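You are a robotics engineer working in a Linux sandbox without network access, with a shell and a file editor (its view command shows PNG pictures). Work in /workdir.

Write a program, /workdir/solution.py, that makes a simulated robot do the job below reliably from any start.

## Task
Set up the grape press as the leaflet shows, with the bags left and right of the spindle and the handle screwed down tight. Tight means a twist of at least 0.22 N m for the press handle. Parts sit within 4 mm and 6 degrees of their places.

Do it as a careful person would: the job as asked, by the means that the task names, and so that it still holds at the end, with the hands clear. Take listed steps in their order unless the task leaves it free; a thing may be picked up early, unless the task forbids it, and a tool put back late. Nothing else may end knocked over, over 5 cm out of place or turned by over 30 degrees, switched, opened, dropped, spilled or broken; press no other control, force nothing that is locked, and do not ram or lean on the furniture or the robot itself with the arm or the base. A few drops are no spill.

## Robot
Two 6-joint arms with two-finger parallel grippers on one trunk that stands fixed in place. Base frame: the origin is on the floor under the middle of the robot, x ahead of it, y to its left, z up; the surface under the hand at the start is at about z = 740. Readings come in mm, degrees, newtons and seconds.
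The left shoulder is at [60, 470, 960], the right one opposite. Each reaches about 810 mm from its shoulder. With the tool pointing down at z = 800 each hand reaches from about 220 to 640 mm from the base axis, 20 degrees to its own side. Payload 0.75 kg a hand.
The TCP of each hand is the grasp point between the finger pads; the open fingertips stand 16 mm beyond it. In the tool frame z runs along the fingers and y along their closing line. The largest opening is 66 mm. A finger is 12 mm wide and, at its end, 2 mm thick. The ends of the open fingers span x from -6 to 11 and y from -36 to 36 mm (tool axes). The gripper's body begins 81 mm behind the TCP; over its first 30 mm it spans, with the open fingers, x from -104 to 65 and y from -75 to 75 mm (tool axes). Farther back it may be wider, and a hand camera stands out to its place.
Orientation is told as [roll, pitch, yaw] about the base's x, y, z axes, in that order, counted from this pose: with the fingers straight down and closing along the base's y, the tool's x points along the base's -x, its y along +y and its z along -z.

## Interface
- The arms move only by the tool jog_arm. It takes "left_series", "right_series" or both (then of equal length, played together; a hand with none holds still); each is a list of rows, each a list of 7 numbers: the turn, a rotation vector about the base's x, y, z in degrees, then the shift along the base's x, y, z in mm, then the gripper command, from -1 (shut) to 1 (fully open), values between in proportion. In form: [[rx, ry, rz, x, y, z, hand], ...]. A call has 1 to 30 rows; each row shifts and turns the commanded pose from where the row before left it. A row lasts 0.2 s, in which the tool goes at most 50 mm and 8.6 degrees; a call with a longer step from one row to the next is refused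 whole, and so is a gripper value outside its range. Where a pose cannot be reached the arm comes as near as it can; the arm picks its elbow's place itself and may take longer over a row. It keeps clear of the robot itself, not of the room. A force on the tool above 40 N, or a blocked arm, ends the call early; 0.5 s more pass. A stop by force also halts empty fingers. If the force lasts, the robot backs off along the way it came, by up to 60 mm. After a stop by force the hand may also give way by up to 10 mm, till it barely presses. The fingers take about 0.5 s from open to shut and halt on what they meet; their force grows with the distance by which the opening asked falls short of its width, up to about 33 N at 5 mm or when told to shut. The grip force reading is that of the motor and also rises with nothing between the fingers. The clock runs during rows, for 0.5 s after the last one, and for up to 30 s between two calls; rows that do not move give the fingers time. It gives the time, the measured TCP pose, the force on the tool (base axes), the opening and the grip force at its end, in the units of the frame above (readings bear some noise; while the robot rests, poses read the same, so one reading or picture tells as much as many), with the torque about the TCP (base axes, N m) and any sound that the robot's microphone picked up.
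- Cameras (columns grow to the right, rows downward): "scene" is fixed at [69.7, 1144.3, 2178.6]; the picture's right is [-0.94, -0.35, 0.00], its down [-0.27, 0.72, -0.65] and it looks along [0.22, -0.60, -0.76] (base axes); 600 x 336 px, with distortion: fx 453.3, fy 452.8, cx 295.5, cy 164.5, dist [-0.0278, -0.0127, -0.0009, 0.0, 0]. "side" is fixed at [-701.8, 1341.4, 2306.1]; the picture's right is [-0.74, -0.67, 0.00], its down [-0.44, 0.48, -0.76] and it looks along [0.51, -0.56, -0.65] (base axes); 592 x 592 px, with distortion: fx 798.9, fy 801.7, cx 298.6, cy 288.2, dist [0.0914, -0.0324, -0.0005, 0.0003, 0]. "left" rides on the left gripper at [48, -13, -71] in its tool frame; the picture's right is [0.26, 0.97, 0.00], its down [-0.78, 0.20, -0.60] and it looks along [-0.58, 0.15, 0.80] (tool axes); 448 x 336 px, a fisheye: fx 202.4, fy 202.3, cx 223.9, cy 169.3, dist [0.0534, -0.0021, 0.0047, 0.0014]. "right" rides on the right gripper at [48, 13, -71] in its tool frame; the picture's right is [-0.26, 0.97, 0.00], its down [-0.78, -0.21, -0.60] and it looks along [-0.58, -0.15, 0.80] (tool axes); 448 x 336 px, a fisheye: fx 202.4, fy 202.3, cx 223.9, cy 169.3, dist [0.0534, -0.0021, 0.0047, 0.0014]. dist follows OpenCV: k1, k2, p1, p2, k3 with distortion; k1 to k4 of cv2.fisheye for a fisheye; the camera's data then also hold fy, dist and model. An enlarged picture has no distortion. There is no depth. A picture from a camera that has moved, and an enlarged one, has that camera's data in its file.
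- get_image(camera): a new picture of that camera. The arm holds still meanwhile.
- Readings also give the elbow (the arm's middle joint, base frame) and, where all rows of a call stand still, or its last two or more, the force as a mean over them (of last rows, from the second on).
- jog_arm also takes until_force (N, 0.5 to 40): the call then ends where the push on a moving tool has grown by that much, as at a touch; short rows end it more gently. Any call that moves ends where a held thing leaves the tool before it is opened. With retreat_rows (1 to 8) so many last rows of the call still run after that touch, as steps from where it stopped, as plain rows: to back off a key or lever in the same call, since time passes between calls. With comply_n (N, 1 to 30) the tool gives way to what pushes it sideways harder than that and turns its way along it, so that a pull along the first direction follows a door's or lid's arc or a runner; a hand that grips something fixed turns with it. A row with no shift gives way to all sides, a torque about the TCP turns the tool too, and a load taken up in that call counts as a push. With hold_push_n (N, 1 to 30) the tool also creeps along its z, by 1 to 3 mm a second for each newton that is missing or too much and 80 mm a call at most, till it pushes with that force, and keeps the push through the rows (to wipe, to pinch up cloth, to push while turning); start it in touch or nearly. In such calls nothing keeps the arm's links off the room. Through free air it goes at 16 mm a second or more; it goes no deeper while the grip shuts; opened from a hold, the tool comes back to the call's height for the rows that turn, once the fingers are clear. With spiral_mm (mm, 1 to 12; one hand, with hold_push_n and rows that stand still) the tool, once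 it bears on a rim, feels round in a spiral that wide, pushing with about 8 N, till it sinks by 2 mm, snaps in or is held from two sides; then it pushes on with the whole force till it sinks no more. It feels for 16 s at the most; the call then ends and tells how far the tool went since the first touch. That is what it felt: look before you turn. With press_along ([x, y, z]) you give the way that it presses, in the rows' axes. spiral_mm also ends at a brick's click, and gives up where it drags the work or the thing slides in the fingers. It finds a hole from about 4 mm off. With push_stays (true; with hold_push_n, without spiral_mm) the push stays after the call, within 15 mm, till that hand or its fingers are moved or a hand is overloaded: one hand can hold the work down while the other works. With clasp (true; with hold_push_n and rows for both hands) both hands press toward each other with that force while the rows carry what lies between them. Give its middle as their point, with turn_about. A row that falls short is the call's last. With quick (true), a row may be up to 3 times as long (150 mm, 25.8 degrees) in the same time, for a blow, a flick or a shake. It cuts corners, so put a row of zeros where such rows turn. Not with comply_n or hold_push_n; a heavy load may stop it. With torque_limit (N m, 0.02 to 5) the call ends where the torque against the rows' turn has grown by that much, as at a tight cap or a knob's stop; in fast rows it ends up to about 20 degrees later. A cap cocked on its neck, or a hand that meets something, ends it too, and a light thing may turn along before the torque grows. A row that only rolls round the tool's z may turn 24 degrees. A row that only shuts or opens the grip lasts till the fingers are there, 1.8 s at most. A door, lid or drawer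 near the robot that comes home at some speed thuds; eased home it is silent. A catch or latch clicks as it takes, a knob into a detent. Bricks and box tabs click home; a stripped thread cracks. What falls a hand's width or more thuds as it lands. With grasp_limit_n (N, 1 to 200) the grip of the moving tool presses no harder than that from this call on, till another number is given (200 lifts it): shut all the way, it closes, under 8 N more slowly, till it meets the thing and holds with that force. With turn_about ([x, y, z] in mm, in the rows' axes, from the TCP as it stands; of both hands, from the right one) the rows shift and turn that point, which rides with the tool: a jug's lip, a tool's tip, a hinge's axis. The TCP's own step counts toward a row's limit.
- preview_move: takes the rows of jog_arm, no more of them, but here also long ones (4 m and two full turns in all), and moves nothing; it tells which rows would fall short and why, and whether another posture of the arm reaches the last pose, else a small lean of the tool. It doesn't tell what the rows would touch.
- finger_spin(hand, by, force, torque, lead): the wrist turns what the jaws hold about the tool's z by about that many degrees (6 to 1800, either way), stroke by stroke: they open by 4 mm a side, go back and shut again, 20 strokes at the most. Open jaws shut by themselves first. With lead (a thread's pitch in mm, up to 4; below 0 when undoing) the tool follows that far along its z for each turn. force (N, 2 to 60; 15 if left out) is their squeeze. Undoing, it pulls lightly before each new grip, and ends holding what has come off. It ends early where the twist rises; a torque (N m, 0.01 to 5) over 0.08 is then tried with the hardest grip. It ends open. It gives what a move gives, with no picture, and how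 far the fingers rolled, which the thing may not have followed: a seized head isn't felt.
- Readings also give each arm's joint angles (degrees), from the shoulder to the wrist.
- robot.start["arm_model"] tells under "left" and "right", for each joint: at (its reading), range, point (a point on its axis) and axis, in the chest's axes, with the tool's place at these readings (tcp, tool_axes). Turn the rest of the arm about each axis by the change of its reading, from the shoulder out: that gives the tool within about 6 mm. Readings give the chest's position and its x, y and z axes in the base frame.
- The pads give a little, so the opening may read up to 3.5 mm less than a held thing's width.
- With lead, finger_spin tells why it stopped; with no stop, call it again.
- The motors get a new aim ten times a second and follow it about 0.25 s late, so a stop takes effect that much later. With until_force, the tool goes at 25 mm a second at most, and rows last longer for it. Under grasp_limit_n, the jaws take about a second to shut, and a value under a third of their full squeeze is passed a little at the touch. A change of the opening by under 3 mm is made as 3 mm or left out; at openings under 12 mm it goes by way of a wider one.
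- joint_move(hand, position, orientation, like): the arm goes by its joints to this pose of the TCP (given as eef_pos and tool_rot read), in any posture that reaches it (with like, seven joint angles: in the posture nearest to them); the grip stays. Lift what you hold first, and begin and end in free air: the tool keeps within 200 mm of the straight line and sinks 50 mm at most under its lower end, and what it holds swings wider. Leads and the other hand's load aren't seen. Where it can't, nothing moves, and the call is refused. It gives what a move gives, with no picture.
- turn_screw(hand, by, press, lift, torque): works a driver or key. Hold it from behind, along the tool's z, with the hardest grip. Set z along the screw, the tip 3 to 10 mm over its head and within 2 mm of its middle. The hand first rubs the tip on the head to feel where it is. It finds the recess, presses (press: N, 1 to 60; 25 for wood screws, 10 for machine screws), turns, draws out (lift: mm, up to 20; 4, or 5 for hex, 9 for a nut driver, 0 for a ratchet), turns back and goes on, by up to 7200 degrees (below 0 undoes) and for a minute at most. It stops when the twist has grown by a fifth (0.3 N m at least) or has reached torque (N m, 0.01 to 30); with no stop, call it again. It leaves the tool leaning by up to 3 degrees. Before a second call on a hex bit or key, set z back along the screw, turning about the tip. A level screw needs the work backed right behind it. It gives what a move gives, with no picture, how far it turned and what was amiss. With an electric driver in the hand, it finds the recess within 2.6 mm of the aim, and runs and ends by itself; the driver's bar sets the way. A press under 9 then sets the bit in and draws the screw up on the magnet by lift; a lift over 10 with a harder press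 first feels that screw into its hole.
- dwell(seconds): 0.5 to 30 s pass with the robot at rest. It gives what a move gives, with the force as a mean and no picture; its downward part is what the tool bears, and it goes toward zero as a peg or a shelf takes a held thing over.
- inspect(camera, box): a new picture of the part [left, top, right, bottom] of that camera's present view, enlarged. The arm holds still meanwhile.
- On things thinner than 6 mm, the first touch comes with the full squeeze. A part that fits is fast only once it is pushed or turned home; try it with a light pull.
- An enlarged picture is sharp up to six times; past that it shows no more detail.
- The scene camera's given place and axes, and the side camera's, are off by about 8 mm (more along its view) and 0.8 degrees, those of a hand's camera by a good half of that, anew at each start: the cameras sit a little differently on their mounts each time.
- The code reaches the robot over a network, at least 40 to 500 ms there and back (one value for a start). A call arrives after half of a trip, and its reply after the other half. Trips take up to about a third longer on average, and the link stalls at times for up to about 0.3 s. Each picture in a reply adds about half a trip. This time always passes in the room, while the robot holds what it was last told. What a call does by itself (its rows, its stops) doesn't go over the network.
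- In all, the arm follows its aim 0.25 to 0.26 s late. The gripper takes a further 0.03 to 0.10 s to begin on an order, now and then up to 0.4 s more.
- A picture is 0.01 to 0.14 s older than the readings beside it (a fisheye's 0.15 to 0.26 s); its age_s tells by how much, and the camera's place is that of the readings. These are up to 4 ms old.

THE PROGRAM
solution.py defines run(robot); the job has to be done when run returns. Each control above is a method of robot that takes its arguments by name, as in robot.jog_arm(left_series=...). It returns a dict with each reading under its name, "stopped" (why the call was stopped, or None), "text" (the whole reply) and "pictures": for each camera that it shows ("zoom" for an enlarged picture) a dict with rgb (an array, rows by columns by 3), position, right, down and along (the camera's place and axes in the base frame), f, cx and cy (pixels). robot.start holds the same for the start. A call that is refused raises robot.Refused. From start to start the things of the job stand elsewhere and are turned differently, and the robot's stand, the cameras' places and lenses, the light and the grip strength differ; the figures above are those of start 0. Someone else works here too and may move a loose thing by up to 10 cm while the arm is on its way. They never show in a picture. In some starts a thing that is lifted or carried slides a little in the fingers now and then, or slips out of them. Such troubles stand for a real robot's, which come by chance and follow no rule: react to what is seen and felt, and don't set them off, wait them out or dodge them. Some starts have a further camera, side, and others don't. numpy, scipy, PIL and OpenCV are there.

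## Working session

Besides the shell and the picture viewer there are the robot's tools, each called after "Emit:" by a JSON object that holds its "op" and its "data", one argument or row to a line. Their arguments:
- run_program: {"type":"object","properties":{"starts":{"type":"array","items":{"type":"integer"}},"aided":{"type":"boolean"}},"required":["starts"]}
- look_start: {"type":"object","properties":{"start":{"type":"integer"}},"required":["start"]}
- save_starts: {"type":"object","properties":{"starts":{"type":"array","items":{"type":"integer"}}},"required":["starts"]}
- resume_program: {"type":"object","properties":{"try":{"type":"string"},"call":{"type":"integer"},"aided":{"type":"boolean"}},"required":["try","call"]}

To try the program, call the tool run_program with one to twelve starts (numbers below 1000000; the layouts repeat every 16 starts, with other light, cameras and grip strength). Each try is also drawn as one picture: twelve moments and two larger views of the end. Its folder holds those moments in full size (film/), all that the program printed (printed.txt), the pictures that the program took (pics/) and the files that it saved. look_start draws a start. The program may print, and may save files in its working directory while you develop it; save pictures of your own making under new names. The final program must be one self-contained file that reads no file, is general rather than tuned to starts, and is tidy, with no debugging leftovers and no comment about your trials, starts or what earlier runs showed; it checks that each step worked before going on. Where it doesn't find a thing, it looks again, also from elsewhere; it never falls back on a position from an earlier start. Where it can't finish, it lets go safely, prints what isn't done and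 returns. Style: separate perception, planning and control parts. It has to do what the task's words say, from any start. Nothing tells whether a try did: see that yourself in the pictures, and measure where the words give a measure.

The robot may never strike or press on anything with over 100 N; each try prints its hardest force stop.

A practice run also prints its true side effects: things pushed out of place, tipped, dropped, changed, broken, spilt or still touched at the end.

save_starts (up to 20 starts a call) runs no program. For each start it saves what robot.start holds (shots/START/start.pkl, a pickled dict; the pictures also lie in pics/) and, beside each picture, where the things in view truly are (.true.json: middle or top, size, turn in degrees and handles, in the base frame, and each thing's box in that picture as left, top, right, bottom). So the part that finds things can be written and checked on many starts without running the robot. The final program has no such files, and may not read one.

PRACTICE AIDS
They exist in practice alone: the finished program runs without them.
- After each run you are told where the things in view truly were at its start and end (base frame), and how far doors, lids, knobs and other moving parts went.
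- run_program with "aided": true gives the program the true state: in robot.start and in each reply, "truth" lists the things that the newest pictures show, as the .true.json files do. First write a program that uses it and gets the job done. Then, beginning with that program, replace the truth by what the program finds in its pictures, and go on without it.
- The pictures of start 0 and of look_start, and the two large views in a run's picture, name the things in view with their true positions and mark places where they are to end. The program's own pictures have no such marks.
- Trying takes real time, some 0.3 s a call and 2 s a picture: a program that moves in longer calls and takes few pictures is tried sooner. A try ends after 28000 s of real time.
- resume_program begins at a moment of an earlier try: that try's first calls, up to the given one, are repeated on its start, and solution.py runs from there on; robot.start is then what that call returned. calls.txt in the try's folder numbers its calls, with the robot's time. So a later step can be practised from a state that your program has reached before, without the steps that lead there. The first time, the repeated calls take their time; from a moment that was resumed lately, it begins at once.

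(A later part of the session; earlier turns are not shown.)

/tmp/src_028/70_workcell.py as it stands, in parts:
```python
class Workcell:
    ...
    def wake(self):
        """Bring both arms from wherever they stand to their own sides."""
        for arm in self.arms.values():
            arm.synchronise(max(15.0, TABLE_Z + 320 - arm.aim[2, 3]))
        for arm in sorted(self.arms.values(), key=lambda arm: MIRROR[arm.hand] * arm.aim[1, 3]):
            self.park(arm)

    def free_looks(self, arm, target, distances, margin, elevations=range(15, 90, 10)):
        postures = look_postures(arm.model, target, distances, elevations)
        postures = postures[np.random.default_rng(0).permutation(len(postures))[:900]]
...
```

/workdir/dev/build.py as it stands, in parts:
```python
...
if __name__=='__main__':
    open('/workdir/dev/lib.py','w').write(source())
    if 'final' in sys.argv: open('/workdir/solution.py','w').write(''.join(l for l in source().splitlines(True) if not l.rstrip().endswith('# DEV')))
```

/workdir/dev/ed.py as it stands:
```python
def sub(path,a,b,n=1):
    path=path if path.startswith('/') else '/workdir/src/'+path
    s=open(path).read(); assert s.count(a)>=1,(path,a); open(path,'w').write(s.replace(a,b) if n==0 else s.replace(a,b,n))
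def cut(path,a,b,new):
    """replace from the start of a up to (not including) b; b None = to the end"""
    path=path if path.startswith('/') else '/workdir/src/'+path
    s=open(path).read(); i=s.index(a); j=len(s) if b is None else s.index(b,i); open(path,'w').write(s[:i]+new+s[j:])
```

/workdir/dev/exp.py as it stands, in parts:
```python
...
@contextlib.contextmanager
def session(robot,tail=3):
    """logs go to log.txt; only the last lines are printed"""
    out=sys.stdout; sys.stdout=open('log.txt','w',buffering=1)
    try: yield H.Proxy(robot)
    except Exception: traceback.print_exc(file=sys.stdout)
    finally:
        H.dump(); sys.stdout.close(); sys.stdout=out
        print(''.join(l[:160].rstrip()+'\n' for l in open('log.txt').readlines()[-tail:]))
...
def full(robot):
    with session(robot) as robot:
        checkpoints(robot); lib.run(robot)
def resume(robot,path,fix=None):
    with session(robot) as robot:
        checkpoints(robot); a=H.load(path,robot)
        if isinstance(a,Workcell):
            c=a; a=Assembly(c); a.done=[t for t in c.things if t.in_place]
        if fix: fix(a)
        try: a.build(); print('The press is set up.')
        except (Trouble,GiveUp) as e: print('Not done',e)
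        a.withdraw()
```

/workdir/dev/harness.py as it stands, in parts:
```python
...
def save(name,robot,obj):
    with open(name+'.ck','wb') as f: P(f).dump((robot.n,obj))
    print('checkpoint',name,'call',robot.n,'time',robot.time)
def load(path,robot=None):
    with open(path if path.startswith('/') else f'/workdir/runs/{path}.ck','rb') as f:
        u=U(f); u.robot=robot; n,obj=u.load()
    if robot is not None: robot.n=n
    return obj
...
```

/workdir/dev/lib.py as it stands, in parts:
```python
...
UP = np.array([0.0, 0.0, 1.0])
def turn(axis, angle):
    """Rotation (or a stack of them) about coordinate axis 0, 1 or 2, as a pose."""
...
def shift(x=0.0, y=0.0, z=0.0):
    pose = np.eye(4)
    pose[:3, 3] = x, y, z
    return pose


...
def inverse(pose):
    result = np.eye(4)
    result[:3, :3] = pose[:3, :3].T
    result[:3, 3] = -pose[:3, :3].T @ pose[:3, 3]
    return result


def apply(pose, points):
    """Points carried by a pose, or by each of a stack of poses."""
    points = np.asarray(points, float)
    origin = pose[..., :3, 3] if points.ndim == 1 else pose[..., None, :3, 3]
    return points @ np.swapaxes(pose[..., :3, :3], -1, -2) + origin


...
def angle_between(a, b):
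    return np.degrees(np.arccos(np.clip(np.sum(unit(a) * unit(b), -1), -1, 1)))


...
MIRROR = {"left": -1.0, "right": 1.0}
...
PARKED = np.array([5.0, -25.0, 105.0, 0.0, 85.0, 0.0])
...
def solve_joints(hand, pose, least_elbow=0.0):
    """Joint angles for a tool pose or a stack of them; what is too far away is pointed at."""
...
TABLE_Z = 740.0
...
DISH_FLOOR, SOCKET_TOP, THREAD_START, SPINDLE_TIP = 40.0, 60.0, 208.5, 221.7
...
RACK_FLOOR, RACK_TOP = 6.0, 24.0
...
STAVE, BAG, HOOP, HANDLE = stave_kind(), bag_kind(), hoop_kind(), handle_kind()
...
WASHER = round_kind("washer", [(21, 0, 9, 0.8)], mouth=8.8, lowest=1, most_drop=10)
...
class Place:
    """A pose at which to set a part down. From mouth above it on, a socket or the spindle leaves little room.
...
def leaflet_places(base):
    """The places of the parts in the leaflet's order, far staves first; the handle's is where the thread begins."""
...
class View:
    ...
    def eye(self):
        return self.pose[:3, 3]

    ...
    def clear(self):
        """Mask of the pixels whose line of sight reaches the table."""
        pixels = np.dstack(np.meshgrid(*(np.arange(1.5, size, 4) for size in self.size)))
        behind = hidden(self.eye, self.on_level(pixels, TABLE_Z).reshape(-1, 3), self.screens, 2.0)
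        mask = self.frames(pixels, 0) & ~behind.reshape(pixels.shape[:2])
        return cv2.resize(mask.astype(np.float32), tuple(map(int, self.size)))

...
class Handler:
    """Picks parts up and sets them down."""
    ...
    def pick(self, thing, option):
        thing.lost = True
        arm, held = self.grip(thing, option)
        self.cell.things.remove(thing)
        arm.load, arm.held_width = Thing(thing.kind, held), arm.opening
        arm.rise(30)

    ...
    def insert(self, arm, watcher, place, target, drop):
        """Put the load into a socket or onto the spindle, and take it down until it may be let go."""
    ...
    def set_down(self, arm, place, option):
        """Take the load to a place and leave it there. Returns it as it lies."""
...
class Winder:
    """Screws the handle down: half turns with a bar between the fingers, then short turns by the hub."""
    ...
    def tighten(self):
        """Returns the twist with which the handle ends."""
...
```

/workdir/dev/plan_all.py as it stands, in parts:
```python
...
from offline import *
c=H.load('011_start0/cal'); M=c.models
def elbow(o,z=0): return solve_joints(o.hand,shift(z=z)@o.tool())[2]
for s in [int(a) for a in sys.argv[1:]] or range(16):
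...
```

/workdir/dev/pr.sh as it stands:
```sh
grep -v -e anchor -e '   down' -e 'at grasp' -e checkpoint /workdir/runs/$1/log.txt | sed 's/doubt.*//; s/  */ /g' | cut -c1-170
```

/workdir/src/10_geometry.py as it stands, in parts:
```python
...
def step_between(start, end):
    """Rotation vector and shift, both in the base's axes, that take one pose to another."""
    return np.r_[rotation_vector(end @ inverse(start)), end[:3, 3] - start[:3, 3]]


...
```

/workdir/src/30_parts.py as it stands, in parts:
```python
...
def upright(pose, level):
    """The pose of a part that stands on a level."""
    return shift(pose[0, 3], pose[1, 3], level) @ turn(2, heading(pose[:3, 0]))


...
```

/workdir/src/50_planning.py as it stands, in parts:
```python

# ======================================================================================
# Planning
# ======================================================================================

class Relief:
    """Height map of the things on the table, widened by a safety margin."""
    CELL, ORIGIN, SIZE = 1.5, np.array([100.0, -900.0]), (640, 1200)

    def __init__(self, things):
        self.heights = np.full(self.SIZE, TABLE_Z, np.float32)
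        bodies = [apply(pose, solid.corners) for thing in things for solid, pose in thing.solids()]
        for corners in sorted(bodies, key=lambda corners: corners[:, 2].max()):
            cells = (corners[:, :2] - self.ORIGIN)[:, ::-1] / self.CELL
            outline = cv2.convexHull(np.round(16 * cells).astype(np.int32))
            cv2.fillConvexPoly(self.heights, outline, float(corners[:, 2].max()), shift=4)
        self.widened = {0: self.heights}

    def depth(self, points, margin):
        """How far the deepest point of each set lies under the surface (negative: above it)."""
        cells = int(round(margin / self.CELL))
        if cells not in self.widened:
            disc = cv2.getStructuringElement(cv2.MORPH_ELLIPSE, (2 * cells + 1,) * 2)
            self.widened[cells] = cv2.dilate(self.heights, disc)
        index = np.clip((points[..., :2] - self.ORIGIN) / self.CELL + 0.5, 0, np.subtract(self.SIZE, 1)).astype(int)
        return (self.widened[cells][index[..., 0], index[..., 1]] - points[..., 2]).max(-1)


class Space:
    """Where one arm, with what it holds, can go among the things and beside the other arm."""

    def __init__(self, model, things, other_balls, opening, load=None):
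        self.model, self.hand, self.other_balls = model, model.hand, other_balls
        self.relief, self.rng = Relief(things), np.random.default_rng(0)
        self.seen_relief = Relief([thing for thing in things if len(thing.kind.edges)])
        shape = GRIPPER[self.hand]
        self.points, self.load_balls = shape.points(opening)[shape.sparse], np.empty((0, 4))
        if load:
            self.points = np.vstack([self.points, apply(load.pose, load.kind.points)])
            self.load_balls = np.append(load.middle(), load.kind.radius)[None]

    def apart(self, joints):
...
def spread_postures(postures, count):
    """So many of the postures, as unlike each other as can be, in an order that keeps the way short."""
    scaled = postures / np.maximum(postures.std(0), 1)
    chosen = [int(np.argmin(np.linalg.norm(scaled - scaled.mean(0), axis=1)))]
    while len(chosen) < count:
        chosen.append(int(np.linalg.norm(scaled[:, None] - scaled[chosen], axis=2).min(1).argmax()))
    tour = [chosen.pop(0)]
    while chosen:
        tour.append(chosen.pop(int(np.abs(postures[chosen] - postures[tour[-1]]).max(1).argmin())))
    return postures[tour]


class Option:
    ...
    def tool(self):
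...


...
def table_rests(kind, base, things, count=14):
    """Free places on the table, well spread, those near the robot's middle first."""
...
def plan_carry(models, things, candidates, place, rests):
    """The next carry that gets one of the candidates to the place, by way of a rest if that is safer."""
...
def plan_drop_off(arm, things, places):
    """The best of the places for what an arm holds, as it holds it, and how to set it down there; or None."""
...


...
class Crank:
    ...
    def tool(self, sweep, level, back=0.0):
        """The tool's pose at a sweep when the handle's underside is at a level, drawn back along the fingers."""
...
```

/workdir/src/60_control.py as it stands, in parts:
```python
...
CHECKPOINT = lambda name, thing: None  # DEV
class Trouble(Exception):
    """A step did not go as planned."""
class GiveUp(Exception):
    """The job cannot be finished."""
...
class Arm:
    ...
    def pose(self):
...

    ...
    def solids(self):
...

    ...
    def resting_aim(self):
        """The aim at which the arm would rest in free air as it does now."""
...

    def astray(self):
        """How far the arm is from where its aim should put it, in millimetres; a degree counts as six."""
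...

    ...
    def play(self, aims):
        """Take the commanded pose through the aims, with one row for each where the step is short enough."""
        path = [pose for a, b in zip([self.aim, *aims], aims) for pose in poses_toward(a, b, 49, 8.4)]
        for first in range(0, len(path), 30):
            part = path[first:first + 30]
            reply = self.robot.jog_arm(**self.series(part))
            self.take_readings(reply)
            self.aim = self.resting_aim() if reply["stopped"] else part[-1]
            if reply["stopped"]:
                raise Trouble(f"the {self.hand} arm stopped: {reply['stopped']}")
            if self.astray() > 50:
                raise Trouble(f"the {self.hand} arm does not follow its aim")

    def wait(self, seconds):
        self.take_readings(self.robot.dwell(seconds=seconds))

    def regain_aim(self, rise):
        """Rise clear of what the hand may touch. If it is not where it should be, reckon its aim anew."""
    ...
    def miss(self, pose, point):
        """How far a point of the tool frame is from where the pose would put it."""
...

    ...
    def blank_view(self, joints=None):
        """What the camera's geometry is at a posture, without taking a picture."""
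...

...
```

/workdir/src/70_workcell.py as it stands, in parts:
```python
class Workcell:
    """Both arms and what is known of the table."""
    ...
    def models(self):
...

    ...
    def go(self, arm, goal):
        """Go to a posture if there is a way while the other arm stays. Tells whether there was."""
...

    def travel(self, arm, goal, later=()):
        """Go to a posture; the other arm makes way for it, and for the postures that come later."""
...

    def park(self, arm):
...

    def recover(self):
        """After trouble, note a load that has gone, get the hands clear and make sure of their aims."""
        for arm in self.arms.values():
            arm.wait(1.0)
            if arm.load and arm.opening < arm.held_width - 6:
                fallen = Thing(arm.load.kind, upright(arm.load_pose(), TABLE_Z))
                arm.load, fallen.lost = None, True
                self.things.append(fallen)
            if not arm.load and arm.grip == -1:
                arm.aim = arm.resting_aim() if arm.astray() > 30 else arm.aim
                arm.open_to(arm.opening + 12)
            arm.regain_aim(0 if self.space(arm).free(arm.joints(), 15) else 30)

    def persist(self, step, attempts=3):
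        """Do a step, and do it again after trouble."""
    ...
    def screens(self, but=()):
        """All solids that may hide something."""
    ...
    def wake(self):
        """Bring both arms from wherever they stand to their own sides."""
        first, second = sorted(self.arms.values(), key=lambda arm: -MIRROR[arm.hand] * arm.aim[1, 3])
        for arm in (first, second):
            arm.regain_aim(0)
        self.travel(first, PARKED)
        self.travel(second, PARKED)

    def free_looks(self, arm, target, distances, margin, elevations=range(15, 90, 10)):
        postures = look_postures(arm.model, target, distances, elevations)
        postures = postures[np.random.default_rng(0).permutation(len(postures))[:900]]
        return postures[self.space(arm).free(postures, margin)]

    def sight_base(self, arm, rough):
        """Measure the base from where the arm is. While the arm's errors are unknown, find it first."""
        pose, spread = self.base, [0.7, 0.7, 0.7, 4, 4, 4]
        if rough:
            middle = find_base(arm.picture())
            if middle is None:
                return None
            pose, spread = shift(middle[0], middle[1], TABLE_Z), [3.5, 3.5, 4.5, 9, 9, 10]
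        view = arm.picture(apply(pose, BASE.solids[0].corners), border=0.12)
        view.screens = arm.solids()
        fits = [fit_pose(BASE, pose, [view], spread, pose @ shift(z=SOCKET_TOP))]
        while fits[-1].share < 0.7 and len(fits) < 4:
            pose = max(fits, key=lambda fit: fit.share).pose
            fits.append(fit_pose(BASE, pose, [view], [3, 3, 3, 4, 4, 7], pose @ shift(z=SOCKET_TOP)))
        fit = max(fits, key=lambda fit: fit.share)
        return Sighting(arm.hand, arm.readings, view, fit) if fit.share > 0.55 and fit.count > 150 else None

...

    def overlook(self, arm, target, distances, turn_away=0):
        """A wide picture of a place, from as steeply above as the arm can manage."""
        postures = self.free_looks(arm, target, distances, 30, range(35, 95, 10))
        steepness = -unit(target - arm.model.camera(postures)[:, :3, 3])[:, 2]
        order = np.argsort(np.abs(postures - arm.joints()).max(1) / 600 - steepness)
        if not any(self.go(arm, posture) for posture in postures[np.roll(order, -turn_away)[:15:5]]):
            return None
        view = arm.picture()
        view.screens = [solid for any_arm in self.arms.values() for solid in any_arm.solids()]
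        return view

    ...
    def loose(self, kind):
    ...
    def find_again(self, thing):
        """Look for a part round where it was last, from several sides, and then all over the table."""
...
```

```bash
cd /workdir; cat > /tmp/e2.py <<'E'
import sys; sys.path.insert(0,'/workdir/dev')
from ed import *
cut('70_workcell.py','''        first, second = sorted''','''    def free_looks''','''        for arm in sorted(self.arms.values(), key=lambda arm: MIRROR[arm.hand] * arm.aim[1, 3]):
            arm.regain_aim(0)
            self.travel(arm, PARKED)

''')
cut('60_control.py','''            self.aim = self.resting_aim() if reply''','''    def wait''','''            self.aim = part[-1]
            if reply["stopped"] or self.astray() > 50:
                self.aim = self.resting_aim()
                raise Trouble(f"the {self.hand} arm stopped: {reply['stopped'] or 'it does not follow its aim'}")

''')
sub('70_workcell.py','''                arm.aim = arm.resting_aim() if arm.astray() > 30 else arm.aim
''','')
sub('70_workcell.py','view.screens = arm.solids()','view.screens = self.screens(but=self.loose(BASE))')
sub('70_workcell.py','''    def overlook(self, arm''','''    def check_base(self):
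        """Look whether the base has been pushed aside; if so, what sits in it has gone along."""
        arm, steps = min(self.arms.values(), key=lambda arm: bool(arm.load)), []
        postures = self.free_looks(arm, apply(self.base, [0, 0, 50]), [300, 380], 40, range(25, 70, 10))
        for posture in spread_postures(postures, 3):
            sighting = self.go(arm, posture) and self.sight_base(arm, rough=False)
            if sighting:
                steps.append(step_between(self.base, arm.blank_view().pose @ sighting.seen @ shift(z=-SOCKET_TOP)))
        self.park(arm)
        _, _, yaw, x, y, _ = np.median(steps, 0) if len(steps) > 1 else np.zeros(6)
        print('   base check', np.round(steps, 1))  # DEV
        if np.hypot(x, y) > 2 or abs(yaw) > 1.5:
            before, self.base = self.base, shift(x, y) @ self.base @ turn(2, yaw)
            for thing in self.things:
                if thing.kind is BASE or thing.in_place:
                    thing.pose = self.base @ inverse(before) @ thing.pose

    def overlook(self, arm''')
sub('50_planning.py','''    scaled = postures / np.maximum''','''    if len(postures) <= count:
        return postures
    scaled = postures / np.maximum''')
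open('/workdir/src/80_task.py','w').write('''

# ======================================================================================
# The task
# ======================================================================================

class Assembly:
    """Sets the press up, step by step."""

    def __init__(self, cell):
        self.cell, self.handler = cell, Handler(cell)
        self.done = []  # the things in their places, in the leaflet's order
        self.failures, self.option = 0, None  # with the present part; and the hold that is being tried

    def places_left(self):
        return leaflet_places(self.cell.base)[len(self.done):]

    def rests(self):
        """Where the present part may be put down to be taken anew: a stave in a free socket or in the rack."""
        cell, (place, *later) = self.cell, self.places_left()
        if place.kind is not STAVE:
            return table_rests(place.kind, cell.base, cell.things)
        rests = [rest for rest in later if rest.kind is STAVE]
        rests += [Place(STAVE, upright(stave.pose, TABLE_Z + RACK_FLOOR), RACK_TOP - RACK_FLOOR) for stave in cell.vacated
                  if stave.kind is STAVE and abs(stave.pose[2, 3] - TABLE_Z - RACK_FLOOR) < 3]
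        return [rest for rest in rests if all(rest.miss(stave.pose)[0] > 15 for stave in cell.loose(STAVE))]

    def take(self, place):
        """Have a part in a hand for a place. Returns the arm, the place or rest to go to, and how."""
        cell = self.cell
        for arm in cell.arms.values():
            if arm.load:
                plan = self.failures % 4 < 3 and plan_drop_off(arm, cell.things, [place])
                plan = plan or plan_drop_off(arm, cell.things, self.rests()) or plan_drop_off(arm, cell.things, [place])
                if not plan:
                    raise GiveUp(f"there is nowhere to put the {place.kind.name}")
                return (arm, *plan)
        for thing in cell.loose(place.kind):
            if thing.lost:
                cell.find_again(thing)
        carry = plan_carry(cell.models, cell.things, cell.loose(place.kind), place, self.rests)
        if carry is None:
            raise GiveUp(f"no hand can bring the {place.kind.name} to its place")
        print(place.kind.name, 'call', cell.arms['left'].robot.n, carry.pick.hand, 'tilt', round(angle_between(carry.pick.grasp.pose[:3, 2], -UP)), 'w', round(carry.pick.grasp.width), 'drop', round(carry.drop_off.drop), 'cost %.1f' % carry.cost, carry.place is place)  # DEV
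        self.option = carry.pick
        self.handler.pick(carry.thing, carry.pick)
        return cell.arms[carry.pick.hand], carry.place, carry.drop_off

    def install(self):
        """Carry parts until one is seen to sit in the next place."""
        if self.failures % 4 == 2:
            self.cell.check_base()
        place = self.places_left()[0]
        for _ in range(6):
            arm, destination, self.option = self.take(place)
            thing = self.handler.set_down(arm, destination, self.option)
            if destination is place:
                distance, angle = place.miss(thing.pose)
                print(f"The {place.kind.name} sits {distance:.1f} mm and {angle:.1f} degrees from its place.")
                if distance < 2.8 and angle < 4.5:
                    thing.in_place = True
                    return thing
        raise Trouble(f"the {place.kind.name} does not sit well")

    def try_to_install(self):
        """Count the failures, and from the second on shun the postures at which they happened."""
        try:
            return self.install()
        except Trouble:
            self.failures += 1
            if self.failures > 1 and self.option:
                self.cell.models[self.option.hand].awkward.append(solve_joints(self.option.hand, self.option.tool()))
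            raise

    def screw_down(self):
        washer, handle = self.done[-2:]
        twist = Winder(self.handler, handle, washer.pose[2, 3] + WASHER.height).tighten()
        print(f"The handle is tight: it took a twist of {twist:.2f} N m.")

    def build(self):
        while self.places_left():
            print('==', len(self.done))  # DEV
            self.done.append(self.cell.persist(self.try_to_install, attempts=12))
            self.failures, self.option = 0, None
            for model in self.cell.models.values():
                model.awkward.clear()
            CHECKPOINT(f'done{len(self.done) - 1}', self)  # DEV
        self.cell.persist(self.screw_down, attempts=6)

    def withdraw(self):
        """Put down whatever a hand still holds, and take both arms out of the way."""
        cell = self.cell
        for arm in sorted(cell.arms.values(), key=lambda arm: not arm.load):
            plan = arm.load and plan_drop_off(arm, cell.things, table_rests(arm.load.kind, cell.base, cell.things))
            if plan:
                self.handler.set_down(arm, *plan)
            cell.park(arm)


def run(robot):
    cell = Workcell(robot)
    assembly = Assembly(cell)
    try:
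        for step in (cell.wake, cell.calibrate_arms, cell.survey):
            cell.persist(step)
        CHECKPOINT('survey', assembly)  # DEV
        assembly.build()
        print("The press is set up.")
    except (GiveUp, robot.Refused) as reason:
        left = [place.kind.name for place in leaflet_places(np.eye(4))[len(assembly.done):]]
        print(f"Not done: {reason}. Still to do: {', '.join(left + ['tightening the handle'])}.")
        cell.recover()
    try:
        cell.persist(assembly.withdraw, attempts=5)
    except (GiveUp, robot.Refused) as reason:
        print(f"The arms are not put away: {reason}.")
''')
sub('/workdir/dev/exp.py','''        if fix: fix(a)
''','''        a.failures,a.option=0,None
        if not hasattr(a.cell,'vacated'): a.cell.vacated=[]
        for arm in a.cell.arms.values():
            arm.model.awkward=[]; arm.synchronised=getattr(arm,'synchronised',True)
        if fix: fix(a)
''')
sub('/workdir/dev/exp.py','a.withdraw()','a.cell.persist(a.withdraw)')
sub('/workdir/dev/plan_all.py','M=c.models','M=c.models\nfor m in M.values(): m.awkward=[]')
E
python3 /tmp/e2.py; python3 dev/build.py; python3 -m pyflakes dev/lib.py 2>&1 | head; (python3 dev/plan_all.py 0 1 2 3 4 5 6 7 > /tmp/p1.txt 2>&1 &  python3 dev/plan_all.py 8 9 10 11 12 13 14 15 > /tmp/p2.txt 2>&1; wait); cat /tmp/p1.txt /tmp/p2.txt | cut -c1-400
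```

```text
python3.13: No module named pyflakes
0 (510, 50) 89 0ba:Rt0w45d0c0.2/0.5e86,76>Lt30w44d0c0.7/1.5e63,74 | 1ba:Rt20w45d0c0.4/0.9e59,101>Lt30w42d3c1.5/2.4e61,56 | 3st:Lt10w10d0c0.2/0.3e116,56>Rt40w10d0c0.4/0.8e62,57 l40/70 l45/70 r50/50 r50/50 l40/50 l40/70
1 (560, -50) 61 1ba:Rt5w45d0c0.3/0.6e57,84>Rt20w42d0c1.4/2.2e92,50 | 2st:Rt75w42d10c2.5/3.7e68,58 | 3st:Lt45w10d0c0.7/1.1e107,48>Rt35w10d0c0.4/0.7e68,59 | 5st:Lt45w10d0c0.7/1.2e115,48>Rt25w10d0c0.3/0.6e59,59 r50/30 r45/50 r45/70 r45/70 l50/30 l55/50
2 (510, -50) 34 2st:Lt35w10d0c0.4/0.8e86,56>Rt55w10d0c0.8/1.4e94,49 | 3st:Lt35w10d0c0.4/0.8e81,56>Rt25w10d0c0.3/0.5e74,62 l50/50 r40/50 r40/70 r40/70 r35/70 l50/50
3 (560, 0) 67 0ba:Rt0w45d0c0.2/0.5e108,64>Lt45w42d0c1.1/2.9e45,59 | 2st:Lt75w42d15c4.2/5.2e91,34 | 3st:Lt30w10d0c0.5/0.9e69,47>Rt40w10d0c0.5/0.9e60,54 l50/50 r50/30 r50/50 r50/70 l50/30 l50/50
4 (560, -50) 12 2st:Rt75w42d10c2.5/3.9e71,58 | 3st:Lt30w42d0c0.7/1.3e106,54>Rt35w10d0c0.4/0.7e67,59 r50/30 r45/50 r45/70 r45/70 l50/30 l55/50
5 (560, -50) 13 2st:Rt75w42d10c2.5/4.8e44,58 | 3st:Lt30w42d0c0.7/1.3e115,54>Rt35w10d0c0.4/0.7e67,59 | 5st:Lt30w42d0c0.7/1.3e115,54>Rt30w10d0c0.3/0.6e59,64 r50/30 r45/50 r45/70 r45/70 l50/30 l55/50
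6 (560, 0) 48 0ba:Rt55w42d0c2.2/3.4e81,39 | 2st:Lt75w42d15c4.2/5.3e114,34 | 3st:Lt35w10d0c0.4/0.8e87,54>Rt40w10d0c0.5/0.9e60,54 | 5st:Lt35w10d0c0.4/0.8e80,54>Rt40w10d0c0.4/0.8e61,61 l50/50 r50/30 r50/50 r50/70 l50/30 l50/50
7 (560, -100) 36 2st:Rt75w42d10c2.3/3.7e60,73 | 3st:Lt40w42d0c0.8/1.5e117,53>Rt25w10d0c0.3/0.6e66,54 | 5st:Lt40w42d0c0.8/1.5e114,53>Rt20w10d0c0.2/0.5e58,65 | 9st:Lt55w10d15c2.9/3.5e117,39 | 12sp:Lt25w52d0c0.3/0.6e61,76>Rt30w52d0c0.3/0.6e78,59 | 13sp:Lt35w52d0c0.4/1.0e59,87>Rt30w52d0c0.3/0.6e78,59 r40/30 r40/50 r40/70 r40/70 r35/70 r50/12
8 (510, -100) 41 3st:Lt50w10d0c0.6/1.1e110,56>Rt15w10d0c0.2/0.3e76,57 | 5st:Lt50w10d0c0.6/1.1e86,56>Rt0w10d0c0.1/0.1e62,55 | 8st:Lt50w10d0c0.6/1.1e95,56>Rt10w10d0c0.2/0.3e72,55 r35/50 r35/70 r30/70 r30/70 r35/70 l55/30
9 (510, -150) 20 12sp:Lt0w52d0c0.0/0.0e111,63>Rt10w52d0c0.2/0.3e74,55 | 13sp:Lt15w52d0c0.2/0.4e59,76>Rt10w52d0c0.2/0.3e74,55 | 14wa:Lt20w42d0c0.2/0.5e62,82>Rt10w42d0c0.2/0.3e77,56 r20/70 r25/70 r15/70 r20/70 r25/70 r20/70
10 (510, -50) 44 1ba:Rt25w45d0c0.5/1.0e62,110>Rt20w42d0c1.2/2.0e77,66 | 3st:Lt35w10d0c0.4/0.8e106,56>Rt25w10d0c0.3/0.5e74,62 | 5st:Lt35w10d0c0.4/0.8e97,56>Rt15w10d0c0.2/0.3e65,62 l50/50 r40/50 r40/70 r40/70 r35/70 l50/50
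11 (560, 0) 52 0ba:Rt0w45d0c0.2/0.5e100,82>Lt40w42d0c1.1/2.0e69,55 | 2st:Lt75w42d15c4.2/5.2e95,34 | 3st:Lt30w10d0c0.5/0.9e66,47>Rt40w10d0c0.5/0.9e60,54 | 5st:Lt30w10d0c0.5/0.9e62,47>Rt40w10d0c0.4/0.8e61,61 l50/50 r50/30 r50/50 r50/70 l50/30 l50/50
12 (510, -150) 21 7st:Rt45w42d0c0.8/1.6e55,107>Rt0w10d0c0.0/0.0e74,77 | 9st:Rt50w42d11c2.0/3.2e58,109 | 12sp:Lt10w52d0c0.1/0.2e69,70>Rt10w52d0c0.2/0.3e76,55 | 13sp:Lt25w52d0c0.3/0.6e66,80>Rt10w52d0c0.2/0.3e74,55 | 14wa:Lt30w42d0c0.3/0.8e61,80>Rt10w42d0c0.2/0.3e86,56 r20/70 r25/70 r15/70 r20/70 r25/70 r20/70
13 (510, -50) 13 5st:Lt35w10d0c0.4/0.8e102,56>Rt15w10d0c0.2/0.3e65,62 l50/50 r40/50 r40/70 r40/70 r35/70 l50/50
14 (510, 50) 87 0ba:Lt45w44d0c0.9/3.0e39,85 | 1ba:Rt0w45d0c0.2/3.7e45,67LEAN>Lt30w42d3c1.5/2.4e72,56 | 3st:Lt10w10d0c0.2/0.3e113,56>Rt40w10d0c0.4/0.8e62,57 l40/70 l45/70 r50/50 r50/50 l40/50 l40/70
15 (560, -100) 58 1ba:Rt30w42d3c1.5/3.2e41,75 | 2st:Lt65w10d0c1.1/1.7e111,49>Rt65w10d0c2.0/2.7e91,35 | 3st:Lt40w42d0c0.8/1.5e99,53>Rt25w10d0c0.3/0.6e66,54 | 5st:Lt40w42d0c0.8/1.5e81,53>Rt20w10d0c0.2/0.5e58,65 | 9st:Lt55w10d15c2.9/3.5e74,39 | 12sp:Lt0w52d0c0.0/0.0e106,79>Rt30w52d0c0.3/0.6e74,59 | 13sp:Lt20w52d0c0.2/0.5e60,78>Rt30w52d0c0.3/0.6e78,59 | 14wa:Lt45w42d0c0.5/1.9e48,92>Rt30w42d0c0.3/0.6e7
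```

```bash
cd /workdir; cat > solution.py <<'E'
import sys; sys.path.insert(0,'/workdir/dev')
from exp import *
def run(robot):
    with session(robot,tail=1) as robot:
        c=Workcell(robot); a=Assembly(c)
        for step in (c.wake,c.calibrate_arms,c.survey): c.persist(step)
        H.save('survey',robot,a)
        a.done.append(c.persist(a.try_to_install,12))
        c.recover(); c.check_base(); c.persist(a.withdraw)
E
```

```text
(no output)
```

Emit:
{"op": "run_program", "data": {
  "starts": [32,46],
  "aided": true
}}

```text
start 32: the program ran to its end; ended at 470 s after 296 calls; force stops 0; side effects: none; picture: runs/031_start32/film.png
truly, at the start (base frame, mm): oak stave middle [365.0, 394.0, 803.0], turned -98.0 degrees; oak stave middle [359.0, 350.0, 803.0], turned -98.0 degrees; oak stave middle [353.0, 307.0, 803.0], turned -98.0 degrees; oak stave middle [346.0, 263.0, 803.0], turned -98.0 degrees; oak stave middle [444.0, 383.0, 803.0], turned -98.0 degrees; oak stave middle [438.0, 339.0, 803.0], turned -98.0 degrees; oak stave middle [432.0, 295.0, 803.0], turned -98.0 degrees; oak stave middle [426.0, 252.0, 803.0], turned -98.0 degrees; iron hoop middle [693.0, -330.0, 751.0], turned 89.0 degrees; grape bag middle [441.0, -168.0, 775.0], turned -67.0 degrees; grape bag middle [603.0, -175.0, 775.0], turned 83.0 degrees; pressing board middle [421.0, -392.0, 755.0], turned -180.0 degrees; spacer block middle [649.0, 244.0, 752.0], turned 40.0 degrees; spacer block middle [545.0, 233.0, 752.0], turned -142.0 degrees; thrust washer middle [612.0, 401.0, 744.0], turned -2.0 degrees; press handle middle [329.0, -53.0, 753.0], turned -107.0 degrees
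truly, at the end (base frame, mm): oak stave middle [365.0, 394.0, 803.0], turned -98.0 degrees; oak stave middle [359.0, 350.0, 803.0], turned -98.0 degrees; oak stave middle [353.0, 307.0, 803.0], turned -98.0 degrees; oak stave middle [346.0, 263.0, 803.0], turned -98.0 degrees; oak stave middle [444.0, 383.0, 803.0], turned -98.0 degrees; oak stave middle [438.0, 339.0, 803.0], turned -98.0 degrees; oak stave middle [432.0, 295.0, 803.0], turned -98.0 degrees; oak stave middle [426.0, 252.0, 803.0], turned -98.0 degrees; iron hoop middle [693.0, -330.0, 751.0], turned 89.0 degrees; grape bag middle [510.0, 79.0, 815.0], turned 89.0 degrees; grape bag middle [603.0, -175.0, 775.0], turned 83.0 degrees; pressing board middle [421.0, -392.0, 755.0], turned -180.0 degrees; spacer block middle [649.0, 244.0, 752.0], turned 40.0 degrees; spacer block middle [545.0, 233.0, 752.0], turned -142.0 degrees; thrust washer middle [612.0, 401.0, 744.0], turned -2.0 degrees; press handle middle [329.0, -53.0, 753.0], turned -107.0 degrees
wall 629 cpu 51 MB 217 {'jog_arm': (102, 336), 'preview_move': (53, 32), 'joint_move': (4, 4), 'dwell': (64, 87), 'get_image': (18, 33), 'inspect': (55, 87)}

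start 46: the program ran to its end; ended at 504 s after 262 calls; force stops 0; side effects: none; picture: runs/031_start46/film.png
truly, at the start (base frame, mm): oak stave middle [328.0, 401.0, 803.0], turned -86.0 degrees; oak stave middle [331.0, 357.0, 803.0], turned -86.0 degrees; oak stave middle [334.0, 313.0, 803.0], turned -86.0 degrees; oak stave middle [337.0, 270.0, 803.0], turned -86.0 degrees; oak stave middle [408.0, 407.0, 803.0], turned -86.0 degrees; oak stave middle [411.0, 363.0, 803.0], turned -86.0 degrees; oak stave middle [414.0, 319.0, 803.0], turned -86.0 degrees; oak stave middle [417.0, 275.0, 803.0], turned -86.0 degrees; iron hoop middle [562.0, -320.0, 751.0], turned -180.0 degrees; grape bag middle [391.0, -96.0, 775.0], turned 89.0 degrees; grape bag middle [607.0, -132.0, 775.0], turned 32.0 degrees; pressing board middle [358.0, -321.0, 755.0], turned 95.0 degrees; spacer block middle [554.0, 400.0, 752.0], turned 15.0 degrees; spacer block middle [557.0, 238.0, 752.0], turned 168.0 degrees; thrust washer middle [652.0, 334.0, 744.0], turned 50.0 degrees; press handle middle [332.0, 57.0, 753.0], turned -88.0 degrees
truly, at the end (base frame, mm): oak stave middle [328.0, 401.0, 803.0], turned -86.0 degrees; oak stave middle [331.0, 357.0, 803.0], turned -86.0 degrees; oak stave middle [334.0, 313.0, 803.0], turned -86.0 degrees; oak stave middle [337.0, 270.0, 803.0], turned -86.0 degrees; oak stave middle [408.0, 407.0, 803.0], turned -86.0 degrees; oak stave middle [411.0, 363.0, 803.0], turned -86.0 degrees; oak stave middle [414.0, 319.0, 803.0], turned -86.0 degrees; oak stave middle [417.0, 275.0, 803.0], turned -86.0 degrees; iron hoop middle [562.0, -320.0, 751.0], turned -180.0 degrees; grape bag middle [510.0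, 80.0, 815.0], turned 90.0 degrees; grape bag middle [607.0, -132.0, 775.0], turned 32.0 degrees; pressing board middle [358.0, -321.0, 755.0], turned 95.0 degrees; spacer block middle [554.0, 400.0, 752.0], turned 15.0 degrees; spacer block middle [557.0, 238.0, 752.0], turned 168.0 degrees; thrust washer middle [652.0, 334.0, 744.0], turned 50.0 degrees; press handle middle [332.0, 57.0, 753.0], turned -88.0 degrees
wall 622 cpu 44 MB 209 {'jog_arm': (84, 316), 'preview_move': (50, 43), 'joint_move': (4, 5), 'dwell': (59, 95), 'get_image': (18, 34), 'inspect': (47, 87)}
```

```bash
cd /workdir; bash dev/pr.sh 031_start32 | grep -v -e held -e close -e shut; echo; bash dev/pr.sh 031_start46 | grep -v -e held -e close -e shut
```

```text
 regain left 0 astray 0.2
 sync left [-0. 0. 0. -0.1 0.2 0. ]
 regain right 0 astray 0.7
 sync right [ 0. 0.2 -0. -0.9 -0.1 -0.1]
bag call 179 right tilt 0 w 45 drop 0 cost 0.5 False
 let go at [-0.7 0.9 2.3]
 placed bag share 0.82 n 216 d [-1.2 -1.4 -0. ] [-0.3 0.5 -1. ] 
bag call 215 left tilt 25 w 43 drop 0 cost 1.7 True
 let go at [0.5 0. 2.2]
 placed bag share 0.80 n 273 d [ 0.3 -1.9 0.5] [-0.7 0. -1. ] 
The bag sits 1.5 mm and 1.2 degrees from its place.
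 regain left 30 astray 2.0
 regain right 0 astray 3.5
 sync left [ 0.1 0.1 0.1 0.2 1.1 -0.7]
 base check [[ 0.1 0.2 -0.1 0.2 0.8 -0.5]
 [ 0.1 0.4 0.1 -0.8 -1.4 0.1]
 [-0.3 -0.1 -0.1 -0.6 0. 0. ]]
 sync right [ 0. -0.1 -0. -0.9 0.1 0.2]
wall 629 cpu 51 MB 217 {'jog_arm': (102, 336), 'preview_move': (53, 32), 'joint_move': (4, 4), 'dwell': (64, 87), 'get_image': (18, 33), 'inspect': (55, 87)}

 regain left 0 astray 0.1
 sync left [-0. 0. -0.1 0. 0.1 -0.1]
 regain right 0 astray 5.5
 sync right [-0. 0.2 0.1 -0.5 -0.4 0.6]
bag call 182 left tilt 45 w 43 drop 0 cost 2.9 True
 let go at [-0.4 0.2 0.5]
 placed bag share 0.74 n 254 d [ 0.4 -0.5 0.1] [-0.6 -0.1 0.1] 
The bag sits 0.4 mm and 0.6 degrees from its place.
 regain left 30 astray 2.5
 regain right 0 astray 3.2
 sync left [ 0. 0. 0. -0.2 0.3 0.4]
 base check [[-0.2 0.1 -0.1 0.2 0.3 -0.3]
 [-0.4 -0.2 0.1 0. 0.1 -0.3]
 [-0. 0.1 -0.1 0.2 -0.1 -0.1]]
 sync right [-0. 0.1 -0.2 -0.3 -1. -0.9]
wall 622 cpu 44 MB 209 {'jog_arm': (84, 316), 'preview_move': (50, 43), 'joint_move': (4, 5), 'dwell': (59, 95), 'get_image': (18, 34), 'inspect': (47, 87)}
```

```bash
cd /workdir; cat > solution.py <<'E'
import sys; sys.path.insert(0,'/workdir/dev')
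from exp import *
def run(robot): full(robot)
E
sed -i 's/def session(robot,tail=3)/def session(robot,tail=2)/' dev/exp.py
```

```text
(no output)
```

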